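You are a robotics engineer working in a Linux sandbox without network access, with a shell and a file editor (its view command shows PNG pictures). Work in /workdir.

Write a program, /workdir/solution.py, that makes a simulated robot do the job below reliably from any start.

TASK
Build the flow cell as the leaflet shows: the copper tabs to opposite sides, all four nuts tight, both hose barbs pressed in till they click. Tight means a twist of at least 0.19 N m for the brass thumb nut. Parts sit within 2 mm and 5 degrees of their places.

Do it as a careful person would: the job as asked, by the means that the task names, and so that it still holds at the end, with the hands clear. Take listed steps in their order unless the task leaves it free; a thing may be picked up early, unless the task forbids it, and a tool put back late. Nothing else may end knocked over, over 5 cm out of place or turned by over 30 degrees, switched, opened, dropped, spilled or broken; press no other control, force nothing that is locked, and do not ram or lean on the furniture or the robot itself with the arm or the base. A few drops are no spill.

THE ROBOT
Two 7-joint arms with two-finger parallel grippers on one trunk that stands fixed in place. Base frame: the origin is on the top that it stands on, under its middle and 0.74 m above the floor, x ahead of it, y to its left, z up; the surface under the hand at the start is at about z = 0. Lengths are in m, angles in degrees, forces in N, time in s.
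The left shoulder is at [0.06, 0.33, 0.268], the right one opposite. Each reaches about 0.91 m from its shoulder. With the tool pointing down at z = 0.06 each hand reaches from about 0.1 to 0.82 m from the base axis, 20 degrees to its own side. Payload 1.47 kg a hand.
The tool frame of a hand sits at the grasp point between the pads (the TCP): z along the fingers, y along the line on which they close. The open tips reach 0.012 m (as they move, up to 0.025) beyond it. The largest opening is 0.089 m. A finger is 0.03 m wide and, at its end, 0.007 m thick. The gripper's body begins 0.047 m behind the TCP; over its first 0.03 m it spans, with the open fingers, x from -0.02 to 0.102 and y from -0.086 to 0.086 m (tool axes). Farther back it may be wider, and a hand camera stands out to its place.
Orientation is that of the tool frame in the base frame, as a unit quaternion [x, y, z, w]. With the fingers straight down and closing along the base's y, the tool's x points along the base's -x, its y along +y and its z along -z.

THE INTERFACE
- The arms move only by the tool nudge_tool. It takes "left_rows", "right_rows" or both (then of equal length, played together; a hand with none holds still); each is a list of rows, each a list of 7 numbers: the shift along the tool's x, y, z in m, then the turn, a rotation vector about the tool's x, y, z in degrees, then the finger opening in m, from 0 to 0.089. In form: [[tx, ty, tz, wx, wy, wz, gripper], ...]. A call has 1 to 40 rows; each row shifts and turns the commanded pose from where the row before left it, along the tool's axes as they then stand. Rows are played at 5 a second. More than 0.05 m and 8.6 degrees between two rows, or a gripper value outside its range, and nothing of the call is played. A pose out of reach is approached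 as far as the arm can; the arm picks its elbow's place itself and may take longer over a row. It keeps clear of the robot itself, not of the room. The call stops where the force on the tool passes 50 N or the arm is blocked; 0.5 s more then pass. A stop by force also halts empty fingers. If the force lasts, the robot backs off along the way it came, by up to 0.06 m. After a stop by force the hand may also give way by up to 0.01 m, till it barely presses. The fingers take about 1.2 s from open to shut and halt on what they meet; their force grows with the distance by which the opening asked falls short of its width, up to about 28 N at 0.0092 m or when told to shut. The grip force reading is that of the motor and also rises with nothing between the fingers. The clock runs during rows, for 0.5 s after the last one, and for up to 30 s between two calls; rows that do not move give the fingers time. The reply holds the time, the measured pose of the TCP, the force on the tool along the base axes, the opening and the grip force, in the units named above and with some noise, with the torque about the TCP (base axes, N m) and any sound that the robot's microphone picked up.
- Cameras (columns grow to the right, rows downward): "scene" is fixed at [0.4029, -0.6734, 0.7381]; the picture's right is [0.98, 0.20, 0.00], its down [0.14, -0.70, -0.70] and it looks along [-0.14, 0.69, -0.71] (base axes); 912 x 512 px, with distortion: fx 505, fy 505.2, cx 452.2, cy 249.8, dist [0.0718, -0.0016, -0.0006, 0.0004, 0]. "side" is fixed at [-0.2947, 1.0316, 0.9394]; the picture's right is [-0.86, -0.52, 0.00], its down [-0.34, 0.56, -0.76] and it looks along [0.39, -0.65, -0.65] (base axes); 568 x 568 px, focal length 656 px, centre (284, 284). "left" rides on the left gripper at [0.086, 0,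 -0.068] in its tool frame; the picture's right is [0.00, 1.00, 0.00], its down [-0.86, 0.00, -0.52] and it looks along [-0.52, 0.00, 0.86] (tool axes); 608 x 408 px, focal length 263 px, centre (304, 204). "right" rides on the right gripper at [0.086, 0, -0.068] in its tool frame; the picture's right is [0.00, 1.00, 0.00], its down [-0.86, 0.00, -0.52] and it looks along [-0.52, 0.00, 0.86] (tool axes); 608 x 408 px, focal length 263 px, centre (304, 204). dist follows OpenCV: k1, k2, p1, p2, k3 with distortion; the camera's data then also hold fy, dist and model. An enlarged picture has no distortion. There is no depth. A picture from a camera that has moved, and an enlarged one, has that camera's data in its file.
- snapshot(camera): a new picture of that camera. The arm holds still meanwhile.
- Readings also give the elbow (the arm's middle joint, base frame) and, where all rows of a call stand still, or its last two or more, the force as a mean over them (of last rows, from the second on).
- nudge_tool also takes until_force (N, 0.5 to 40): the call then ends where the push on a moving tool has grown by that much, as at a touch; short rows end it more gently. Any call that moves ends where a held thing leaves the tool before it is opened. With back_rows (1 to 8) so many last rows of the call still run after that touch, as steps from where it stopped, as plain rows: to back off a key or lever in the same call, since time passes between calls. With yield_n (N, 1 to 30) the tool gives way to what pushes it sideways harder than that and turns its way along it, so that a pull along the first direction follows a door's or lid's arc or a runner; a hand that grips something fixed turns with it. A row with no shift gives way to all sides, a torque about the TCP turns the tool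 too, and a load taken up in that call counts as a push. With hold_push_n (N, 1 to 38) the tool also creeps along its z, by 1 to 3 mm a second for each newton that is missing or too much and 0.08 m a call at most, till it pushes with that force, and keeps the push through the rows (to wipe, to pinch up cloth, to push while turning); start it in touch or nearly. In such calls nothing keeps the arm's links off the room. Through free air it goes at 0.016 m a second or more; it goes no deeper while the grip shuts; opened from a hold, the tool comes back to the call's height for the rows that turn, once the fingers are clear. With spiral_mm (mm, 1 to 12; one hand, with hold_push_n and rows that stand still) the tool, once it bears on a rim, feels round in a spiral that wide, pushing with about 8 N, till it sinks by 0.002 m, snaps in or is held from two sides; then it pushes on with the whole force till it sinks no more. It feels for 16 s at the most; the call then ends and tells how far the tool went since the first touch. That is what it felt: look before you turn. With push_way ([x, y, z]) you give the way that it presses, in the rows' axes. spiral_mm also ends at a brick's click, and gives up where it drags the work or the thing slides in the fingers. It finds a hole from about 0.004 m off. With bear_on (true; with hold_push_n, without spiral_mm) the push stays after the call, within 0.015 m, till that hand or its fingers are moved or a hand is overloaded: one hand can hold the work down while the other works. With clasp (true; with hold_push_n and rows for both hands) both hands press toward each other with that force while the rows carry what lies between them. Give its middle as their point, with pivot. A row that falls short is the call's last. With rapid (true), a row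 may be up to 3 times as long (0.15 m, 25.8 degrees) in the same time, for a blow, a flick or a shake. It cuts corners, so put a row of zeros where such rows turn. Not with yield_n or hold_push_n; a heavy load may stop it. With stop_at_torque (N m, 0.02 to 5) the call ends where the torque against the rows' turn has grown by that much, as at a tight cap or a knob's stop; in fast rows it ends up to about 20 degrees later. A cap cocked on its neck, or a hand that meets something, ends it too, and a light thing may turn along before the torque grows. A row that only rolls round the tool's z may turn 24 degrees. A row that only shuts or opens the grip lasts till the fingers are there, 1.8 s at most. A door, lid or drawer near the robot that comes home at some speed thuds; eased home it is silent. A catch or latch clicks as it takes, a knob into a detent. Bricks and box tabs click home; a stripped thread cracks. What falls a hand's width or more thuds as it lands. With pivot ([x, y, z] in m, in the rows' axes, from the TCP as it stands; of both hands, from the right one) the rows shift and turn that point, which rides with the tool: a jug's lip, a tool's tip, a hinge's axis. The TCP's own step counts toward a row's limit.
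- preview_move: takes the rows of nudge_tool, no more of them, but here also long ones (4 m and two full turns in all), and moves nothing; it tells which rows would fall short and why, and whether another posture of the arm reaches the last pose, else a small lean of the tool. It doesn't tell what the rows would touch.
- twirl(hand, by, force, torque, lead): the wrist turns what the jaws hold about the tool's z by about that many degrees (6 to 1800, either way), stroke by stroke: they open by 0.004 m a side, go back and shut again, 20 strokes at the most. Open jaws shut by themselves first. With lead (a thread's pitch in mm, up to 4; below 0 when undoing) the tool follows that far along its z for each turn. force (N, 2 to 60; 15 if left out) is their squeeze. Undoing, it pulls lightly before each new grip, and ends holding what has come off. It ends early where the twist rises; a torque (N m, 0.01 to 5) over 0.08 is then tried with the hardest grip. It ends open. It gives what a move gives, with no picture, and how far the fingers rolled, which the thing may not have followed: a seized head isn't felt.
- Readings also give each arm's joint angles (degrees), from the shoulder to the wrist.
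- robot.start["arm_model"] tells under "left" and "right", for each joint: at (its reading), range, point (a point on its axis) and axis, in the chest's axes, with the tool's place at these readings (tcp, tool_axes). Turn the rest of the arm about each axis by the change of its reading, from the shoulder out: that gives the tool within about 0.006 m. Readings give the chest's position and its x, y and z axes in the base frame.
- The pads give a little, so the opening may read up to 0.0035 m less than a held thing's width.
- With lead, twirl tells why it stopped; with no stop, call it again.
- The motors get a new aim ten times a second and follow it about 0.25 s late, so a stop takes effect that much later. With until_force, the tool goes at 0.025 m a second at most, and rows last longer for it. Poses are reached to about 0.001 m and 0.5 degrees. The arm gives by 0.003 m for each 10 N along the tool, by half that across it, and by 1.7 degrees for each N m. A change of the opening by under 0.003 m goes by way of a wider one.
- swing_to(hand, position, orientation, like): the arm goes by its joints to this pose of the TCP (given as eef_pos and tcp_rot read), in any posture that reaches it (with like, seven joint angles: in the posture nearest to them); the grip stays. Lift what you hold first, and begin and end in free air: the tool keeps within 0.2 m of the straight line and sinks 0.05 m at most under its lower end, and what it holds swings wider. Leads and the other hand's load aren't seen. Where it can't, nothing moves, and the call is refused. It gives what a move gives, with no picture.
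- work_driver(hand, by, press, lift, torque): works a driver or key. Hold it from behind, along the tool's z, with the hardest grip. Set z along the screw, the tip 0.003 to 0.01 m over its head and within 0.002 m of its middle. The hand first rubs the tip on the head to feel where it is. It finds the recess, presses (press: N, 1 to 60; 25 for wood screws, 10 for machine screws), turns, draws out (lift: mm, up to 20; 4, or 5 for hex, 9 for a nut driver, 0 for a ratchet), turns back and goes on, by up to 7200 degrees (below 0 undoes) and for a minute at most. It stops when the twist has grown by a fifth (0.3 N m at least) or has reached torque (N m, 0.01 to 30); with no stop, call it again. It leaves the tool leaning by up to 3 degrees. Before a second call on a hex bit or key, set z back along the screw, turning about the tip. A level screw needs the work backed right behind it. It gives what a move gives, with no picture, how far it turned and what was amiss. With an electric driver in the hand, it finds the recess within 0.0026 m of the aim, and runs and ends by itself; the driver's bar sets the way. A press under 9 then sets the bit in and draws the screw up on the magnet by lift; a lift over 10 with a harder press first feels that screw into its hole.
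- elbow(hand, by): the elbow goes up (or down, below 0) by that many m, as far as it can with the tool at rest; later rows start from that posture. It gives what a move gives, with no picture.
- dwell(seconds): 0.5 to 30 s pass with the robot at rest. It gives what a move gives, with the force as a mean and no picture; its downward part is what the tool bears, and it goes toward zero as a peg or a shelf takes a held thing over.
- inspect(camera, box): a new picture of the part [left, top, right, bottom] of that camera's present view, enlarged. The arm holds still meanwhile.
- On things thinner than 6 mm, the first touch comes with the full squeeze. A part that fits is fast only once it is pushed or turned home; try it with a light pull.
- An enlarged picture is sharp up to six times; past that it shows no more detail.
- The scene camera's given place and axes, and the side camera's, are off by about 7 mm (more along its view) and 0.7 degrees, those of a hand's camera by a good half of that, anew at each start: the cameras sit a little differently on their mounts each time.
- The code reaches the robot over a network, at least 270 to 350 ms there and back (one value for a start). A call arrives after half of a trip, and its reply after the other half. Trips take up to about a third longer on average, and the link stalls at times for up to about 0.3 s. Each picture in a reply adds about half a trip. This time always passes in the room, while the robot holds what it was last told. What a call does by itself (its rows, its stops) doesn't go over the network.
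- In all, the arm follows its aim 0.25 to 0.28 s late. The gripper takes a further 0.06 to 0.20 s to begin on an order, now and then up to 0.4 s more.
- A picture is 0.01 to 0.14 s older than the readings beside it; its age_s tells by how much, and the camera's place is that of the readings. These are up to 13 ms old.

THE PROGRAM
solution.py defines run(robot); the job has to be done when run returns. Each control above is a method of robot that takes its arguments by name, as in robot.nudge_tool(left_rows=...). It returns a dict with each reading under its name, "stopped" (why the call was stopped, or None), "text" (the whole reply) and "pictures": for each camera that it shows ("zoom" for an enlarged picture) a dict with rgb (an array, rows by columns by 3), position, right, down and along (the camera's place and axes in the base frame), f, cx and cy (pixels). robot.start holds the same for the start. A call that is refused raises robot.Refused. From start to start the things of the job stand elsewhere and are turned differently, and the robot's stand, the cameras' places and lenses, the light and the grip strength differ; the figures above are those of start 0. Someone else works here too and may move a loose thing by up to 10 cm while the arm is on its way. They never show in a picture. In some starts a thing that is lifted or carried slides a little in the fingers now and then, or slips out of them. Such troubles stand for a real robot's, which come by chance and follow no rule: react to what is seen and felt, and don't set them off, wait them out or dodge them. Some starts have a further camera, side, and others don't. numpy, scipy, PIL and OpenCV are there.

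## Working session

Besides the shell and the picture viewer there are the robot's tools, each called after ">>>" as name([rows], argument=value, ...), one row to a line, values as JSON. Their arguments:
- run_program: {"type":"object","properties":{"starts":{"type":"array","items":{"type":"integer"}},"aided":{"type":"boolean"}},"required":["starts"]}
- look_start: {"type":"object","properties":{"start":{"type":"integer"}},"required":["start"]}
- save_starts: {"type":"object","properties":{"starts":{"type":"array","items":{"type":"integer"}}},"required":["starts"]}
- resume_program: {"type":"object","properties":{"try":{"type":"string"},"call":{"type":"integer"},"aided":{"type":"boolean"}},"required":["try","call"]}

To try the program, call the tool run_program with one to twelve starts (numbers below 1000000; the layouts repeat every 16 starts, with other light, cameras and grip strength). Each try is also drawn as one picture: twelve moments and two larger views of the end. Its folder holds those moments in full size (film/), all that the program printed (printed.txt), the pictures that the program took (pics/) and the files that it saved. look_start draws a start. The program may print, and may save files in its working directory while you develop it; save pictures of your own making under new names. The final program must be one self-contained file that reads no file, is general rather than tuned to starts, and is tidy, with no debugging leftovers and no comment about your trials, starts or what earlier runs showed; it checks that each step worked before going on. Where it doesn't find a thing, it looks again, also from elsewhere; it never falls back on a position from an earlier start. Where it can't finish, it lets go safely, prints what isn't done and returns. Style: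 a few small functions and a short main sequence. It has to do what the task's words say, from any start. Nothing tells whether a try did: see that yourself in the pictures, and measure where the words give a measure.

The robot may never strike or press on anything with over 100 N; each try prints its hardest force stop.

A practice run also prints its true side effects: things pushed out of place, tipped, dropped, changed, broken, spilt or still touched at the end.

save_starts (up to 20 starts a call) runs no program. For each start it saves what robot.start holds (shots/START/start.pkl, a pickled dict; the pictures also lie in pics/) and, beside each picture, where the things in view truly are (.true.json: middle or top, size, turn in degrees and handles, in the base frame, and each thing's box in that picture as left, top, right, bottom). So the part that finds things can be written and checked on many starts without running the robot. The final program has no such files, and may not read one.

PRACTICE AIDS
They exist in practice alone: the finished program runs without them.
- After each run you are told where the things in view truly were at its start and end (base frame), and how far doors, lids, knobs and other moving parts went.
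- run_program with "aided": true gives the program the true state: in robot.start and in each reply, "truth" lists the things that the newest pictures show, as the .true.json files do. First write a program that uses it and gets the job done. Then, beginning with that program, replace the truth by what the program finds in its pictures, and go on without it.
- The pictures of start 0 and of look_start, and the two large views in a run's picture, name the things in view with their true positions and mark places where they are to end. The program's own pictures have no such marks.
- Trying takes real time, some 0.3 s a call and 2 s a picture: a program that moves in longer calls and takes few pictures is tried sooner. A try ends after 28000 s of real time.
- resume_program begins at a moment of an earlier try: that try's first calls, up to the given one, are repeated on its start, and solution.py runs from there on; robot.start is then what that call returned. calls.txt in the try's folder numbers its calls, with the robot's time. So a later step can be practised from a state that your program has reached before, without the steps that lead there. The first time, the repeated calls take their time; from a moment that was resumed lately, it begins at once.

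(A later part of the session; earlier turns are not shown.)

```bash
cd /workdir && ls && wc -l src/*.py solution.py && cat smoke.sh && cat build.py
```

```text
L.sh
ba0.py
build.py
dbg.py
dev.py
ed.py
exp1.py
exp2.py
exp3.py
exp4.py
kin.py
kin0.py
lg.sh
lib0.py
mock.py
mont.py
ortho.py
pics
runs
short.sh
shots
smoke.sh
solution.py
src
src_v1
src_v2
start0
t.py
t10.py
t11.py
t2.py
t3.py
t4.py
t5.py
t6.py
t7.py
t8.py
t9.py
t9b.py
truth.py
v
   189 src/a_geometry.py
   189 src/b_vision.py
   175 src/c_finding.py
   204 src/d_arm.py
   221 src/e_bench.py
   459 src/f_steps.py
    52 src/g_main.py
  1554 solution.py
  3043 total
mkdir -p /tmp/m && cd /tmp/m && rm -f log.txt *.jpg *.pkl && python3 -c "
import sys,re;sys.path.insert(0,'/workdir')
from mock import Mock
s=open('/workdir/solution.py').read()
s=re.sub(r'(share|seen) (>|<|<=) \.\d+',r'\1 \2 -1',s).replace('apart(pose, thing.pose) > .003','0').replace('def in_place(bench, thing, seat):','def in_place(bench, thing, seat):\n    return apart(bench.base.pose@seat,thing.pose)<.03').replace('lens=hand.lens','lens=None')
open('s.py','w').write(s)
exec(compile(s,'s.py','exec'));run(Mock(${1:-0}))"
import sys,glob,re
parts=[open(f).read().rstrip('\n')+'\n' for f in sorted(glob.glob('/workdir/src/[a-z]_*.py'))]
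s='\n\n'.join(parts)
if sys.argv[1:]==['final']:
    s=''.join(l for l in s.splitlines(True) if not l.rstrip().endswith('#D'))
else:
    s+='\n\n'+open('/workdir/dbg.py').read()
    for f in sys.argv[1:]: s+='\n'+open(f).read()
compile(s,'solution.py','exec')
open('/workdir/solution.py','w').write(s)
```

```bash
cd /workdir && cat src/a_*.py src/b_*.py
```

```text
"""Builds the flow cell of the leaflet: nine plates, four washers, four nuts, two hose barbs.

Both hand cameras are calibrated on the cell's base. Every part is found by colour, measured by
fitting its outline to close pictures, measured again in the hand, put in by touch and checked.
"""
from collections import namedtuple
from contextlib import suppress
from functools import cached_property, lru_cache
from itertools import product

import cv2
import numpy as np
from scipy.spatial.transform import Rotation


class Trouble(Exception):
    """A step did not work out."""


class Refusal(Trouble):
    """The robot would not do what it was asked."""


class Astray(Trouble):
    """The base is not where it was."""


# ---------------------------------------------------------------- shapes and poses

X, Y, Z = np.eye(3)


def mm(*rows):
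    """Rounded prisms: x, y, half length, half width, corner radius, bottom, top."""
    return np.array(rows, float).reshape(-1, 7) / 1000


def disc(radius, bottom, top, x=0, y=0):
    return x, y, radius, radius, radius, bottom, top


def sheet(thickness):
    return 0, 0, 44, 26, 3, 0, thickness


def pin_holes(thickness):
    return [disc(2.9, 0, thickness, *pin) for pin in PINS]


PINS = [(35.2, 0), (-35.2, 0)]
STUDS = [(52.4, 33.2), (-52.4, -33.2), (52.4, -33.2), (-52.4, 33.2)]
PORTS = [(17, 0), (-17, 0)]
SOLIDS = {
    'base': mm((0, 0, 74.8, 54.4, 0, 0, 15.6), (0, 0, 44, 26, 0, 15.6, 19),
               *[disc(2.4, 19, 69, *pin) for pin in PINS], *[disc(3, 15.6, 94.5, *stud) for stud in STUDS]),
    'collector': mm(sheet(3), (59, 0, 15, 10, 0, 0, 3)),
    'graphite': mm(sheet(12)),
    'gasket': mm(sheet(2.5)),
    'membrane': mm(sheet(4)),
    'insulator': mm(sheet(5)),
    'end plate': mm((0, 0, 65, 45, 6, 0, 12), (0, 0, 30, 17, 3, 12, 26)),
    'washer': mm(disc(8, 0, 8)),
    'nut': mm(disc(12.8, 4, 13), disc(8, 0, 4)),
    'barb': mm(disc(7, 9, 21), disc(2.6, 0, 9), disc(3.6, 21, 30.6), disc(2.6, 30.6, 34.5)),
}
HOLES = {
    'collector': mm(*pin_holes(3), disc(2, 0, 3, 65)),
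    'graphite': mm(*pin_holes(12)),
    'gasket': mm(*pin_holes(2.5), (0, 0, 25, 17, 0, 0, 2.5)),
    'membrane': mm(*pin_holes(4), (0, 0, 23, 15, 0, 3.5, 4)),
    'insulator': mm(*pin_holes(5)),
    'end plate': mm(*pin_holes(12), *[disc(3.7, 0, 12, *stud) for stud in STUDS], *[disc(2.7, 12, 26, *port) for port in PORTS]),
    'washer': mm(disc(3.4, 0, 8)),
    'nut': mm(disc(3.3, 0, 13)),
}
ROUND = ('washer', 'nut', 'barb')


def unit(v):
    return v / np.maximum(np.linalg.norm(v, axis=-1, keepdims=True), 1e-12)


def rot(axis, degrees):
    """Rotation matrices about the x, y or z axis."""
    angle = np.radians(np.asarray(degrees, float))
    i = 'xyz'.index(axis)
    j, k = (i + 1) % 3, (i + 2) % 3
    R = np.zeros(angle.shape + (3, 3))
    R[..., i, i] = 1
    R[..., j, j] = R[..., k, k] = np.cos(angle)
    R[..., k, j], R[..., j, k] = np.sin(angle), -np.sin(angle)
    return R


def turned(vector):
    return Rotation.from_rotvec(vector).as_matrix()


def turn_of(R):
    return Rotation.from_matrix(R).as_rotvec()


class Pose:
    """A frame: its origin p and its axes, the columns of R."""

    def __init__(self, p=(0, 0, 0), R=np.eye(3)):
        self.p, self.R = np.array(p, float), np.array(R, float)

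    def __matmul__(self, other):
        return Pose(self.out(other.p), self.R @ other.R)

    def __add__(self, shift):
        return Pose(self.p + shift, self.R)

    def inverse(self):
        return Pose(-self.p @ self.R, self.R.T)

    def out(self, points):
        return np.asarray(points) @ self.R.T + self.p

    def into(self, points):
        return (points - self.p) @ self.R

    def nudged(self, twist):
        return Pose(self.p + twist[:3], turned(twist[3:]) @ self.R)

    @property
    def yaw(self):
        return np.degrees(np.arctan2(self.R[1, 0], self.R[0, 0]))

    @property
    def tilt(self):
        return np.degrees(np.arccos(min(1, abs(self.R[2, 2]))))


def apart(a, b):
    """The level distance of two poses."""
    return np.linalg.norm((a.p - b.p)[:2])


def distance(prisms, points):
    """The signed distance from points to the nearest of some prisms."""
    x, y, a, b, r, bottom, top = prisms.T
    u, v = np.abs(points[..., :1] - x) - a + r, np.abs(points[..., 1:2] - y) - b + r
    side = np.hypot(np.maximum(u, 0), np.maximum(v, 0)) + np.minimum(np.maximum(u, v), 0) - r
    rise = np.maximum(bottom - points[..., 2:], points[..., 2:] - top)
    return (np.hypot(np.maximum(side, 0), np.maximum(rise, 0)) + np.minimum(np.maximum(side, rise), 0)).min(-1)


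def corners(prisms):
    return np.array([(x + i * a, y + j * b, z) for x, y, a, b, _, *ends in prisms
                     for i, j, z in product((1, -1), (1, -1), ends)])


@lru_cache(None)
def rim(prism):
    """Points round a prism's outline with their outward normals."""
    x, y, a, b, r = prism[:5]
    points, normals = [], []
    for k, (sx, sy) in enumerate(((1, 1), (-1, 1), (-1, -1), (1, -1))):
        corner = np.array([x + sx * (a - r), y + sy * (b - r), 0])
        for angle in 90 * (k + np.linspace(0, 1, 2 * int(3 + r * 300) + 1)[1::2]) if r else ():
            normals.append(rot('z', angle) @ X)
            points.append(corner + r * normals[-1])
        normal, length = rot('z', 90 * k + 90) @ X, 2 * ((a, b)[k % 2] - r)
        for s in np.linspace(0, length, 2 * int(length / .0025) + 1)[1::2]:
            normals.append(normal)
            points.append(corner + r * normal + s * np.cross(Z, normal))
    return np.array(points), np.array(normals)


@lru_cache(None)
def cloud(kind):
    """Points all over a shape."""
    points = []
    for prism in SOLIDS[kind]:
        outline, centre = rim(tuple(prism))[0][::2], prism[:2] @ [X, Y]
        points += [outline + height * Z for height in np.arange(prism[6], prism[5] - 1e-6, -.012)]
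        points += [centre + (outline - centre) * s + prism[6] * Z for s in np.arange(0, 1, .007 / prism[3])]
    return np.concatenate(points)


def middle(kind):
    return SOLIDS[kind][:, 6].max() / 2 * Z


def levelled(pose):
    """A pose set level, if it is nearly so."""
    return Pose(pose.p, rot('z', pose.yaw)) if pose.R[2, 2] > .996 else pose


# ---------------------------------------------------------------- pictures

class Lens:
    """What is known of a hand's camera: how it really sits, and the bench top's tint in it."""

    def __init__(self):
        self.error, self.tint = Pose(), np.zeros(2)


class View:
    """A picture of a hand's camera, with the finger frames that may hide things in it."""

    def __init__(self, picture, lens, fingers=()):
        axes = Rotation.from_matrix(np.c_[picture['right'], picture['down'], picture['along']]).as_matrix()
        self.told, self.lens, self.fingers = Pose(picture['position'], axes), lens, fingers
        self.f, self.centre = picture['f'], np.array([picture['cx'], picture['cy']]) - .5
        self.rgb = picture['rgb']

    @property
    def camera(self):
        return self.told @ self.lens.error

    def project(self, points):
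        q = self.camera.into(points)
        return self.f * q[..., :2] / np.maximum(q[..., 2:], 1e-3) + self.centre

    def inside(self, uv, margin=2):
        return np.all((uv > margin) & (uv < np.array(self.rgb.shape[1::-1]) - 1 - margin), -1)

    @cached_property
    def shades(self):
        return cv2.GaussianBlur(np.log(self.rgb.astype(np.float32) + 25), (0, 0), .7)

    @cached_property
    def colours(self):
        """Red over green, green over blue and brightness, as logarithms."""
        light = np.log(cv2.GaussianBlur(self.rgb.astype(np.float32), (0, 0), .5) + 8)
        return np.dstack([-np.diff(light), light.max(2)])

    @cached_property
    def tones(self):
        """The colours against that of the bench top."""
        seen = self.bench_samples()
        seen = seen[np.argsort(np.linalg.norm(seen[:, :2] - self.lens.tint, axis=1))[:len(seen) // 3]]
        return self.colours - np.float32([*self.lens.tint, np.median(seen[:, 2])])

    @cached_property
    def unmasked(self):
        """Where the picture shows something other than the gripper."""
        mask = np.ones(self.rgb.shape[:2], np.float32)
        mask[int(.92 * len(mask)):] = 0
        for frame, prisms in self.fingers:
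            for prism in prisms:
                paint(mask, self.project(frame.out(corners(prism[None] + mm((0, 0, 3, 3, 0, -3, 3))))), 0)
        return mask

    def trust(self, points):
        """How well a grid of points shows: near, in the open, and neither in the glare nor at a graze."""
        uv, ray = self.project(points), self.camera.p - points
        reach = np.linalg.norm(ray, axis=-1)
        slant = np.interp(np.degrees(np.arccos(ray[..., 2] / reach)), (24, 41, 55, 62), (.03, 1, 1, 0))
        return self.inside(uv) * sample(self.unmasked, uv) * slant / reach

    def bench_samples(self):
        points = level((.3, self.camera.p[1]), (.25, .5), .005)
        return sample(self.colours, self.project(points))[self.trust(points) > .5]


def level(middle, half, step):
    """A grid of points on the bench top."""
    x, y = (np.arange(m - h, m + h, step) for m, h in zip(middle, half))
    return np.stack(np.meshgrid(x, y, [0], indexing='ij'), -1)[:, :, 0]


def sample(image, uv):
    uv = uv.astype(np.float32)
    return cv2.remap(image, uv[..., 0], uv[..., 1], cv2.INTER_LINEAR, borderMode=cv2.BORDER_REPLICATE)


def paint(image, uv, value):
    cv2.fillConvexPoly(image, cv2.convexHull(uv.astype(np.int32)), float(value))


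def contour(kind, eye):
    """The edges of a shape as seen from eye: points, tangents, outward normals, and if they are skyline."""
    edges = []
    for prism in SOLIDS[kind]:
        points, normals = rim(tuple(prism))
        tangents, faces = np.cross(Z, normals), np.sum((eye - points) * normals, 1) > 0
        for end, out in ((prism[5], -1), (prism[6], 1)):
            shown = out * (eye[2] - end) > 0
            edges.append([column[faces | shown] for column in (points + end * Z, tangents, normals + out * Z, faces != shown)])
        heights = np.linspace(prism[5], prism[6], 2 * int((prism[6] - prism[5]) / .002) + 1)[1::2, None] * Z
        for i in np.flatnonzero(faces != np.roll(faces, 1)) if prism[4] == prism[2] else ():
            normal, ones = unit(normals[i] + normals[i - 1]), np.ones((len(heights), 1))
            edges.append((prism[:2] @ [X, Y] + prism[4] * normal + heights, ones * Z, ones * normal, ones[:, 0] > 0))
    for prism in HOLES.get(kind, ()):
        points, normals = rim(tuple(prism))
        end = prism[6] if eye[2] > prism[5] else prism[5]
        edges.append((points + end * Z, np.cross(Z, normals), -normals, np.zeros(len(points), bool)))
    return [np.concatenate(column) for column in zip(*edges)]


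def hidden(points, eye, prisms):
    """Which points lie behind some prisms."""
    steps = np.r_[.001, .002:.02:.002, .02:.11:.004][:, None]
    return distance(prisms, points[:, None] + unit(eye - points)[:, None] * steps).min(1) < -.0002


def visible_edges(kind, pose, view, covers=()):
    """The edges of a thing that a view shows, in the thing's frame."""
    eye = view.camera.p
    edges = contour(kind, pose.into(eye))
    world = pose.out(edges[0])
    seen = view.inside(view.project(world)) & ~hidden(edges[0], pose.into(eye), SOLIDS[kind])
    for frame, prisms in (*view.fingers, *covers):
        seen &= ~hidden(frame.into(world), frame.into(eye), prisms)
    return [column[seen] for column in edges]


def edge_offsets(view, image, pose, edges, reach):
    """How far (m) the picture's edges lie from the given ones, their strength, and how a shift shows."""
    points = pose.out(edges[0])
    uv, q = view.project(points), view.camera.into(points)
    across = unit(view.project(pose.out(edges[0] + 1e-4 * edges[1])) - uv)[:, ::-1] * [1, -1]
    across *= np.sign(np.sum((view.project(pose.out(edges[0] + 1e-4 * edges[2])) - uv) * across, 1))[:, None]
    pixel = q[:, 2] / view.f
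    span = max(reach / np.median(pixel), 1.5)
    steps = np.arange(-np.ceil(span) - 2, np.ceil(span) + 3)
    profile = sample(image, uv[:, None] + across[:, None] * steps[:, None])
    slope = profile[:, :-2] - profile[:, 2:]
    slope = np.linalg.norm(slope, axis=2) if image.ndim == 3 else np.maximum(slope, 0)
    before, middle, after = slope[:, :-2], slope[:, 1:-1], slope[:, 2:]
    peaks = np.sqrt(middle) * (middle > before) * (middle >= after) * np.exp(-.7 * (steps[2:-2] / span) ** 2)
    best = np.arange(len(uv)), peaks.argmax(1)
    fine = .5 * (after - before)[best] / np.maximum((2 * middle - before - after)[best], 1e-6)
    strength = np.where(peaks[best] > 0, middle[best], 0)
    pull = np.c_[across, -np.sum(across * q[:, :2], 1) / q[:, 2]]
    return (steps[2:-2][best[1]] + np.clip(fine, -1, 1)) * pixel, strength, pull, pixel


FREE = np.array([.05, .05, .05, .5, .5, .5])
FLAT = np.array([.05, .05, 1e-5, 1e-5, 1e-5, .5])
NEAR = np.array([.001, .001, .001, 1e-5, 1e-5, .015])
LEVEL = np.array([.003, .003, .0002, .02, .02, .02])
UPRIGHT = np.array([.0002, .0002, .005, 1e-5, 1e-5, 1e-5])
FINE = (.002, .0015, .001, .001, .0006, .0006, .0005)


def fit(kind, pose, views, give=FREE, reaches=FINE, images=None, covers=(), lens=None):
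    """Fits a shape's edges to views; gives its pose and the share of edges that were met.

    give tells how far each of the six freedoms may stray. With images, the skyline is fitted to
    these likeness maps instead. With lens, the error of that camera's mount is fitted too.
    """
    start, share = pose, 0
    shown = images or [view.shades for view in views]
    edges = [visible_edges(kind, pose, view, covers) for view in views]
    edges = [[column[e[3]] for column in e] if images else e for e in edges]
    least = .4 * len(views) * len(contour(kind, X + Z)[0]) * (kind != 'base')
    prior = 1 / np.r_[give, np.repeat((.005, .01) if lens else (1e-6, 1e-6), 3)] ** 2
    for reach in reaches:
        rows = []
        for view, image, edge in zip(views, shown, edges):
            if len(edge[0]):
                offset, strength, pull, pixel = edge_offsets(view, image, pose, edge, reach)
                points, camera = pose.out(edge[0]), view.camera
                push = pull @ camera.R.T
                rows.append(np.c_[offset, strength, pixel, push, np.cross(points - pose.p, push),
                                  -pull, -np.cross(camera.into(points), pull)])
        if not rows:
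            return pose, 0
        offset, strength, pixel, jacobian = np.split(np.concatenate(rows), [1, 2, 3], 1)
        offset, strength, pixel = offset[:, 0], strength[:, 0], pixel[:, 0]
        error = lens.error if lens else Pose()
        drift = np.r_[pose.p - start.p, turn_of(pose.R @ start.R.T), error.p, turn_of(error.R)]
        step = np.zeros(12)
        for scale in (reach, reach / 2, reach / 4, reach / 4):
            scale = np.maximum(scale, .5 * pixel)
            weight = np.minimum(strength / .15, 1) / (1 + ((offset - jacobian @ step) / scale) ** 2) ** 2 / (3 * scale) ** 2
            weighted = jacobian.T * weight
            step = np.linalg.solve(weighted @ jacobian + np.diag(prior), weighted @ offset - prior * drift)
        pose = pose.nudged(step[:6])
        if lens:
            lens.error = lens.error @ Pose(step[6:9], turned(step[9:]))
        share = np.sum((np.abs(offset) < np.maximum(.0004, pixel)) & (strength > .06)) / max(len(offset), least)
    return pose, share
```

```bash
cd /workdir && cat src/c_*.py src/d_*.py
```

```text
# ---------------------------------------------------------------- finding things by colour

CELL = .0025
DARK, WHITE = ((-.1, .06), (-.12, .04), (-3, -.7)), ((0, .08), (-.02, .08), (.35, 2))
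COLOURS = {'collector': ((.35, .62), (.38, .6), (-.8, 1)), 'gasket': ((.7, 1.1), (.05, .3), (-.5, 1)),
           'membrane': ((.1, .33), (.75, 1.4), (-.3, 1)), 'nut': ((.1, .33), (.75, 1.4), (-.7, 1)),
           'end plate': ((-.8, -.5), (-.65, -.45), (-.7, 1)), 'graphite': DARK, 'washer': DARK, 'barb': DARK,
           'insulator': WHITE, 'base': WHITE,
           'rack': ((-.45, -.2), (-.36, -.15), (-1, .3)), 'bench': ((0, 0), (0, 0), (-.25, .15))}
SECTIONS = {'base': .018, 'graphite': .01, 'end plate': .01, 'washer': .005, 'nut': .008, 'barb': .015}
WINDOWS = {'gasket': (.025, .017), 'membrane': (.023, .015), 'end plate': (.03, .017)}


def likeness(view, *kinds):
    """How much each pixel looks like one of some kinds of things, from 0 to 1."""
    likes = []
    for kind in kinds:
        low, high = np.float32(COLOURS[kind]).T
        slack = np.float32([.05, .05, .2] if kind == 'bench' else [.1, .15, .25])
        likes.append(np.exp(-np.sum((np.maximum(np.maximum(low - view.tones, view.tones - high), 0) / slack) ** 2, -1)))
    return np.max(likes, 0)


def overlay(views, points, *kinds):
    """The likeness of a grid of points, as all views together have it."""
    trust = np.array([view.trust(points) for view in views])
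    likes = [sample(likeness(view, *kinds), view.project(points)) for view in views]
    return np.float32(np.sum(trust * likes, 0) / (trust.sum(0) + .01))


@lru_cache(None)
def template(kind, yaw):
    """A filter that answers to the cross section of a part."""
    steps, height = CELL * np.arange(-36, 37), SECTIONS.get(kind, .002)
    points = np.stack(np.meshgrid(steps, steps, [height], indexing='ij'), -1)[:, :, 0] @ rot('z', yaw)
    gap = distance(SOLIDS[kind][(SOLIDS[kind][:, 5] < height) & (height < SOLIDS[kind][:, 6])], points)
    window = np.all(np.abs(points[..., :2]) < WINDOWS.get(kind, 0), -1)
    solid, ring = (gap < 0) & ~window, (gap > .005) & (gap < .013) | window
    return np.float32(solid / solid.sum() - 1.5 * ring / ring.sum())


def spot(kind, views, grid, heights=(0, .013)):
    """The places of a kind of thing on a part of the bench, the likeliest first, each with its score."""
    tried, scores, found = [], [], []
    for height in heights:
        likes, factor = overlay(views, grid + (height + SECTIONS.get(kind, .002)) * Z, kind), 1
        if COLOURS[kind] is DARK and kind in ROUND:
            stem = cv2.dilate(overlay(views, grid + (height + .03) * Z, kind), np.ones((3, 3)))
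            factor = .5 + stem if kind == 'barb' else 1 - stem * (len(views) > 1)
        for yaw in range(0, 1 if kind in ROUND else 360 if kind == 'collector' else 180, 6):
            tried.append(Pose(height * Z, rot('z', yaw)))
            scores.append(cv2.filter2D(likes, -1, template(kind, yaw)) * factor)
    best, which = np.max(scores, 0), np.argmax(scores, 0)
    if kind in (*ROUND, 'base') and max(heights) < .02:
        best *= 1 - np.minimum(4 * cv2.blur(overlay(views, grid, 'rack', 'end plate'), (25, 25) if kind in ROUND else (51, 51)), .7)
    while best.max() > .12 and len(found) < 40:
        at = np.unravel_index(best.argmax(), best.shape)
        found.append((best[at], tried[which[at]] + grid[at]))
        best[np.linalg.norm(grid - grid[at], axis=2) < (.02 if kind in ROUND else .05)] = 0
    return found


@lru_cache(None)
def skin(kind):
    """The coloured surface of a shape as small patches: their places from its middle, and their normals times their areas."""
    solids = SOLIDS[kind]
    points = np.random.default_rng(0).uniform(corners(solids).min(0), corners(solids).max(0), (90000, 3))
    points = points[(np.abs(distance(solids, points) + .0003) < .0003) & np.any(np.abs(points[:, :2]) > WINDOWS.get(kind, 0), 1)]
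    normals = unit(np.stack([distance(solids, points + 1e-5 * axis) - distance(solids, points) for axis in (X, Y, Z)], 1))
    patches = np.unique(np.c_[points / (.002 + solids[0, 2] / 6), normals].round(), axis=0, return_inverse=True)[1].ravel()
    members = patches == np.flatnonzero(np.bincount(patches) > len(points) / 1000)[:, None]
    return members @ points / members.sum(1, keepdims=True) - middle(kind), members @ normals / len(points)


def evidence(view, kind, known):
    """How much each pixel speaks for a stray part; big patches and known things of its colour don't."""
    like, same = likeness(view, kind), np.zeros(view.rgb.shape[:2], np.uint8)
    for thing in sorted(known, key=lambda thing: thing.pose.p[2]):
        for prism in SOLIDS[thing.kind][:2]:
            paint(same, view.project(thing.pose.out(corners(prism[None]))), COLOURS[thing.kind][:2] == COLOURS[kind][:2])
    size = 1000 * SOLIDS[kind][0, 2]
    speaks = 1.8 * like - .8 - cv2.blur(like, (int(4 * size) + 20,) * 2)
    speaks = np.where(cv2.dilate(same, np.ones((5, 5))), np.minimum(speaks, 0), speaks) * view.unmasked
    return np.pad(cv2.GaussianBlur(speaks, (0, 0), .5 + size / 20)[1:-1, 1:-1], 1)


def hunt(kind, views, known, near):
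    """The likeliest poses of a part that may lie, lean or stand anyhow, found by its colour."""
    maps, (points, normals), chance = [evidence(view, kind, known) for view in views], skin(kind), np.random.default_rng(0)

    def score(p, R):
        world = p[:, None] + points @ R.transpose(0, 2, 1)
        total = 50 * np.minimum(world[..., 2].min(1), 0) - .3 * np.linalg.norm((p - near)[:, :2], axis=1)
        for view, image in zip(views, maps):
            ray = view.camera.p - p
            areas = np.maximum((unit(ray)[:, None] @ R)[:, 0] @ normals.T, 0) * .06 / np.sum(ray ** 2, 1, keepdims=True)
            total += np.sum(areas * sample(image, view.project(world)), 1)
        return total

    grid = np.concatenate([level(near[:2], (.17, .17), .005) + z * Z for z in np.arange(.002, .11, .005)])
    seeds = grid.reshape(-1, 3)[np.argsort(-sum(sample(image, view.project(grid)) for image, view in zip(maps, views)).ravel())[:600]]
    p, R, size = np.repeat(seeds, 8, 0), Rotation.random(8 * len(seeds), 0).as_matrix(), SOLIDS[kind][0, 2]
    best = np.argsort(-score(p, R))
    for count, spread in zip(np.geomspace(400, 20, 60).astype(int), np.geomspace(.5, .04, 60)):
        twists = chance.normal(size=(12 * count, 6)) * chance.uniform(size=(12 * count, 1)) * spread
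        twists[::12] = 0
        p, R = np.repeat(p[best[:count]], 12, 0) + size * twists[:, :3] / 2, np.repeat(R[best[:count]], 12, 0) @ turned(twists[:, 3:])
        scores = score(p, R)
        best = scores.reshape(-1, 12).argmax(1) + np.arange(0, len(p), 12)
        best = best[np.argsort(-scores[best])]
    found = []
    for i in best:
        pose = Pose(p[i] - R[i] @ middle(kind), R[i])
        if all(distance(SOLIDS[kind], other.into(pose.out(cloud(kind)))).max() > size / 5 for _, other in found):
            found.append((scores[i], pose))
    return found


def polish(kind, pose, views, covers, tries, give=FREE):
    """Fits a shape's edges, beginning again near the best pose so far till nearly all of them are met."""
    best, chance, size = fit(kind, pose, views, give, covers=covers), np.random.default_rng(0), np.abs(cloud(kind)).max()
    spread = np.minimum(give, (.002 if kind in ROUND else .006) * np.repeat((1, 1 / size), 3))
    for attempt in range(tries):
        if best[1] > (.7 if kind in ('barb', 'base') else .8):
            break
        pose = best[0].nudged(chance.normal(size=6) * chance.integers(2, size=6) * spread) if attempt else pose
        pose = fit(kind, pose, views, give, (.004, .003, .003, .002), covers=covers)[0]
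        best = max(best, fit(kind, pose, views, give, covers=covers), key=share_of)
    return best


def share_of(fitted):
    return fitted[1]


def estimate(kind, rough, wide, close, covers, askew=False):
    """Fits a part's pose, first to its colour, then to its edges; a round one that may be askew is tried all ways."""
    maps, found = [likeness(view, kind) for view in wide], [polish(kind, rough, close, covers, 1)]
    leans = [rot('y', 180)] + [rot('z', yaw) @ rot('y', tilt) for tilt in (40, 90, 140) for yaw in range(0, 360, 60)]
    for lean in [np.eye(3)] + leans * (askew and kind in ROUND):
        if max(found, key=share_of)[1] < .7 + .1 * askew:
            pose = rough @ Pose(middle(kind) - lean @ middle(kind), lean)
            if len(found) == 1:
                give = FREE if askew or kind not in ROUND else FREE * [1, 1, 1, .01, .01, .01]
                pose = fit(kind, pose, wide, give, (.012, .01, .008, .006, .004, .003, .003), maps, covers)[0]
            found.append(polish(kind, fit(kind, pose, close, give, (.003, .003, .002), covers=covers)[0], close, covers, 1))
    pose, share = polish(kind, max(found, key=share_of)[0], close, covers, 40)
    return righted(kind, pose), share


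def righted(kind, pose):
    """Of the poses in which a shape looks the same, the one with its top up and, if it is round, its y axis level."""
    if pose.R[2, 2] < 0 and kind not in ('nut', 'barb', 'end plate'):
        pose = pose @ Pose(2 * middle(kind), rot('x', 180))
    if kind in ROUND:
        x, y, z = pose.R[:, 2]
        pose = Pose(pose.p, rot('z', np.degrees(np.arctan2(y, x))) @ rot('y', np.degrees(np.arctan2(np.hypot(x, y), z))))
    return pose if kind == 'end plate' else levelled(pose)


def bulky(views, grid):
    """How high the big things round the work may stand: they rise steeply from the bench top that shows."""
    floor = cv2.blur(overlay(views, grid, 'bench', 'rack', 'end plate', 'gasket', 'collector', 'membrane'), (3, 3)) > .45
    labels = cv2.connectedComponents(np.uint8(floor), connectivity=4)[1]
    depth = CELL * cv2.distanceTransform(np.uint8(labels != np.bincount(labels[floor]).argmax()), cv2.DIST_L2, 5)
    near = CELL * cv2.distanceTransform(np.uint8(depth < .064), cv2.DIST_L2, 5) < .09
    return np.minimum(2.4 * depth, .28) * near


def clutter(views, kind, pose):
    """Low things round a part on the bench top: where no view shows that top."""
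    grid = level(pose.p[:2], (.08, .08), CELL) + .005 * Z
    clear = np.max([sample(likeness(view, 'bench'), view.project(grid)) * (view.trust(grid) > .1) for view in views], 0)
    points = grid[(clear < .45) & (pose.out(middle(kind))[2] < middle(kind)[2] + .007)] + .005 * Z
    return points[distance(SOLIDS[kind], pose.into(points)) > .007]
# ---------------------------------------------------------------- arms

UPPER_ARM, FOREARM, WRIST = np.array([(.0525, 0, .293), (.3425, 0, .0775), (.076, 0, -.247)])
OPEN = .089


def down(yaw, lean=0):
    """The tool pointing down, its camera looking toward yaw, leaning about the line on which it closes."""
    return rot('z', yaw) @ np.diag([-1., 1, -1]) @ rot('y', lean)


def wrap(degrees):
    return (degrees + 180) % 360 - 180


def tip(width):
    """How far the finger tips reach beyond the TCP."""
    return np.sqrt(.055 ** 2 - (width / 2 - .009) ** 2) - .03


def fingers(width):
    """The fingers as prisms in the tool frame."""
    half, end = 500 * width, 1000 * tip(width)
    parts = ((3.5, 3.5, end - 10, end), (5.5, 5.5, end - 26, end - 10), (12, 14, -47, end - 26))
    return mm(*[(0, side * (half + y), 15, b, 0, low, high) for side in (1, -1) for y, b, low, high in parts])


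def gripper(width):
    """The fingers, the gripper's body, the camera and the wrist."""
    return np.r_[fingers(width), mm((0, 0, 20, 86, 0, -80, -47), (85, 0, 17, 47, 0, -100, -50),
                                    (30, 0, 68, 45, 20, -140, -72), disc(45, -290, -140))]


def inverse_kinematics(pose):
    """The postures of a right arm with its shoulder at the origin that reach a pose, and their elbows."""
    roll = np.tile(np.arange(-174, 175, 3.), 2)
    side = np.repeat([1, -1], len(roll) // 2)
    hand = pose.R @ np.diag([1., -1, -1]) @ rot('z', roll)
    wrist, axis = pose.p - hand @ WRIST, hand[:, :, 1]
    a, b = np.linalg.norm(UPPER_ARM), np.linalg.norm(FOREARM)
    with np.errstate(invalid='ignore'):
        bend = np.arccos((np.sum(wrist ** 2, 1) - a * a - b * b) / (2 * a * b))
        bend = 90 + np.degrees(bend - np.arctan2(*UPPER_ARM[::-2]) + np.arctan2(*FOREARM[::-2]))
        span = rot('y', 90 - bend) @ UPPER_ARM + FOREARM
        flat = wrist - axis * np.sum(wrist * axis, 1)[:, None]
        cosine = span[:, :1] / np.linalg.norm(flat, axis=1)[:, None]
        along = unit(flat) * cosine + np.cross(axis, unit(flat)) * side[:, None] * np.sqrt(1 - cosine ** 2)
        up = (wrist - along * span[:, :1]) / span[:, 2:]
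        fore = np.stack([along, np.cross(up, along), up], -1)
        upper, M = fore @ rot('y', 90 - bend), fore.transpose(0, 2, 1) @ hand
        angles = np.degrees([np.arctan2(upper[:, 1, 2], upper[:, 0, 2]), np.arccos(np.clip(upper[:, 2, 2], -1, 1)),
                             np.arctan2(upper[:, 2, 1], -upper[:, 2, 0]), np.radians(bend),
                             np.arctan2(M[:, 2, 1], M[:, 1, 1]), np.arctan2(M[:, 0, 2], M[:, 0, 0]) + np.pi / 2,
                             np.radians(roll)]).T
        angles = np.r_[angles, angles * [1, -1, 1, 1, 1, 1, 1] + [180, 0, 180, 0, 0, 0, 0]]
        return wrap(angles), np.tile(upper @ UPPER_ARM, (2, 1))


class Hand:
    """One arm with its gripper and its camera."""

    def __init__(self, robot, name):
        self.robot, self.name, self.lens = robot, name, Lens()
        model, self.picture = robot.start['arm_model'][name], robot.start['pictures'][name]
        self.shoulder = np.add(robot.start['chest position'], model['point'][0])
        self.limits = np.array(model['range']).T
        self.side = 1 if name == 'left' else -1
        self.read(robot.start)
        self.aim, self.grip, self.clicked = self.pose, min(self.width, OPEN), False
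        self.mount = self.pose.inverse() @ View(self.picture, self.lens).told

    def read(self, reply):
        own = {key.split('_', 1)[1]: value for key, value in reply.items() if key.startswith(self.name + '_')}
        self.pose = Pose(own['eef_pos'], Rotation.from_quat(own['tcp_rot']).as_matrix())
        self.joints, self.elbow = np.array(own['joint angles']), np.array(own['elbow'])
        self.width, self.force = own['gripper_width'], np.array(own['ft_force'])

    def call(self, control, aim=None, **arguments):
        """Uses a control that moves the arm, and keeps track of the pose that the arm was told."""
        try:
            reply = getattr(self.robot, control)(**arguments)
        except self.robot.Refused as refusal:
            raise Refusal(f'{control} was refused: {refusal}')
        self.read(reply)
        self.clicked = 'snap' in str(reply.get('heard'))
        if aim is None or reply['stopped']:
            aim = self.pose
        self.aim = aim.nudged(.35 * np.r_[self.pose.p - aim.p, turn_of(self.pose.R @ aim.R.T)])
        if 'left the tool' in str(reply['stopped']):
            raise Trouble('it slipped out of the fingers')
        return reply

    def postures(self, pose):
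        """The postures that reach a pose, the easiest first, and how awkward they are."""
        angles, elbows = inverse_kinematics(pose + -self.shoulder)
        angles[:, ::2] *= -self.side
        with np.errstate(invalid='ignore'):
            margins = np.minimum(angles - self.limits[0], self.limits[1] - angles)
            fine = (margins.min(1) > 3) & (angles[:, 3] < 154) & (elbows[:, 2] > -.02)
        angles, margins, elbows = angles[fine], margins[fine], elbows[fine]
        cost = np.sum(np.maximum(1 - margins / 25, 0) ** 2, 1) * 3 + (.3 - elbows[:, 2]) * 3
        cost += np.abs(angles[:, 4]) / 90 + np.abs(angles[:, 2]) / 200
        return angles[np.argsort(cost)], np.sort(cost)

    def strain(self, *poses):
        """How awkward the hardest of some poses is."""
        return max(min(self.postures(pose)[1], default=np.inf) for pose in poses)

    def rows(self, path, step, turn=8.5):
        """The rows that lead along a path, each with the pose that it ends in."""
        rows, at = [], self.aim
        for goal in path:
            shift, angle = goal.p - at.p, turn_of(at.R.T @ goal.R)
            count = int(max(np.linalg.norm(shift) / step, np.degrees(np.linalg.norm(angle)) / turn) + 1)
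            for _ in range(count):
                row = [*(shift @ at.R / count).tolist(), *np.degrees(angle / count).tolist(), self.grip]
                at = Pose(at.p + shift / count, at.R @ turned(angle / count))
                rows.append((row, at))
        return rows

    def hindrance(self, *path):
        """What keeps the arm from getting along a path from where it stands, if anything."""
        text = self.robot.preview_move(**{self.name + '_rows': [row for row, _ in self.rows(path, 1, 170)]})['text']
        note('preview', text[:400]) if 'every row is in reach' not in text else None  #D
        return None if 'every row is in reach' in text else text

    def move(self, *path, step=.045, **options):
        """Goes straight from pose to pose; tells why it stopped, if it did."""
        rows = self.rows([*path, path[-1]], step)
        for first in range(0, len(rows), 40):
            batch, poses = zip(*rows[first:first + 40])
            reply = self.call('nudge_tool', poses[-1], **{self.name + '_rows': list(batch)}, **options)
            if reply['stopped']:
                return reply['stopped']

    def shift(self, *path, step=.045):
        """A move through free air, which nothing should stop."""
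        stopped = self.move(*path, step=step)
        if stopped:
            raise Trouble(f'the {self.name} hand was {stopped}')

    def rub(self, centre, radius, twist=0):
        """Goes to and fro through centre in ever shorter strokes, each in another direction."""
        sizes = np.linspace(1, .3, 14)
        self.shift(centre, *[Pose(centre.p + rot('z', 164 * i) @ X * radius * size, rot('z', (-1) ** i * twist * size) @ centre.R)
                             for i, size in enumerate(sizes)], centre, step=.0022)

        self.grip = float(np.clip(opening, 0, OPEN))
        self.call('nudge_tool', self.aim, **{self.name + '_rows': [[0] * 6 + [self.grip]] * 2})

    def swing(self, pose, posture):
        """Changes the arm's posture on the way to a pose, in stages so that the tool strays little."""
        joints, route = self.joints, self.route(pose)
        stages = int(np.abs(posture - joints).max() / 70) + 1
        for stage in range(1, stages + 1):
            goal = route[(len(route) - 1) * stage // stages]
            like = joints + (posture - joints) * stage / stages
            if self.call('swing_to', goal, hand=self.name, position=goal.p.tolist(), like=like.tolist(),
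                         orientation=Rotation.from_matrix(goal.R).as_quat().tolist())['stopped']:
                raise Trouble(f'the {self.name} arm met something')

    def bearing(self, pose):
        return np.degrees(np.arctan2(*(pose.p - self.shoulder)[1::-1]))

    def route(self, goal):
        """A way to goal: round the arm's column, the wrist turning the way that it has room."""
        start = self.aim
        sweep = self.bearing(goal) - self.bearing(start)
        spin = wrap(goal.yaw - start.yaw) + np.array([0, 360, -360])
        spin = spin[np.argmin(np.abs(self.joints[6] + self.side * (spin - sweep)))]
        lean = turn_of(start.R.T @ rot('z', -spin) @ goal.R)
        least = min(.27, apart(start, Pose(self.shoulder)), apart(goal, Pose(self.shoulder)))
        path = []
        for s in np.linspace(0, 1, 2 + int(max(apart(start, goal) / .04, np.hypot(spin, np.degrees(np.linalg.norm(lean))) / 8))):
            p = start.p * (1 - s) + goal.p * s
            out = (p - self.shoulder) * [1, 1, 0]
            p += unit(out) * max(least - np.linalg.norm(out), 0)
            path.append(Pose(p, rot('z', spin * s) @ start.R @ turned(lean * s)))
        return path

    def tucked(self, pose):
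        """A pose drawn up and in toward the arm's column, where the arm has room to swing."""
        out = (pose.p - self.shoulder) * [1, 1, 0]
        return Pose(self.shoulder + unit(out) * np.clip(np.linalg.norm(out), .23, .34) - .02 * Z, pose.R)

    def facing(self, target, yaw, slant, reach):
        """The tool pose whose camera sees target toward yaw, slant degrees from straight down."""
        R = down(yaw, np.degrees(np.arccos(self.mount.R[2, 2])) - slant)
        return Pose(target - R @ self.mount.out(reach * Z), R)

    def look(self, points=None):
        """Takes a picture, enlarged round some points if they are given."""
        if points is None:
            picture = self.robot.snapshot(camera=self.name)['pictures'][self.name]
        else:
            frame = View(self.picture, self.lens)
            frame.told = self.pose @ self.mount
            uv, size = frame.project(points), np.array(frame.rgb.shape[1::-1])
            half = size / 2 * np.clip(np.max((np.ptp(uv, axis=0) + 30) / size), 1 / 5, 1)
            middle = np.clip((uv.min(0) + uv.max(0)) / 2, half, size - half)
            box = np.r_[middle - half, middle + half].tolist()
            picture = self.robot.inspect(camera=self.name, box=box)['pictures']['zoom']
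        return View(picture, self.lens, [(self.pose, fingers(self.width))])
```

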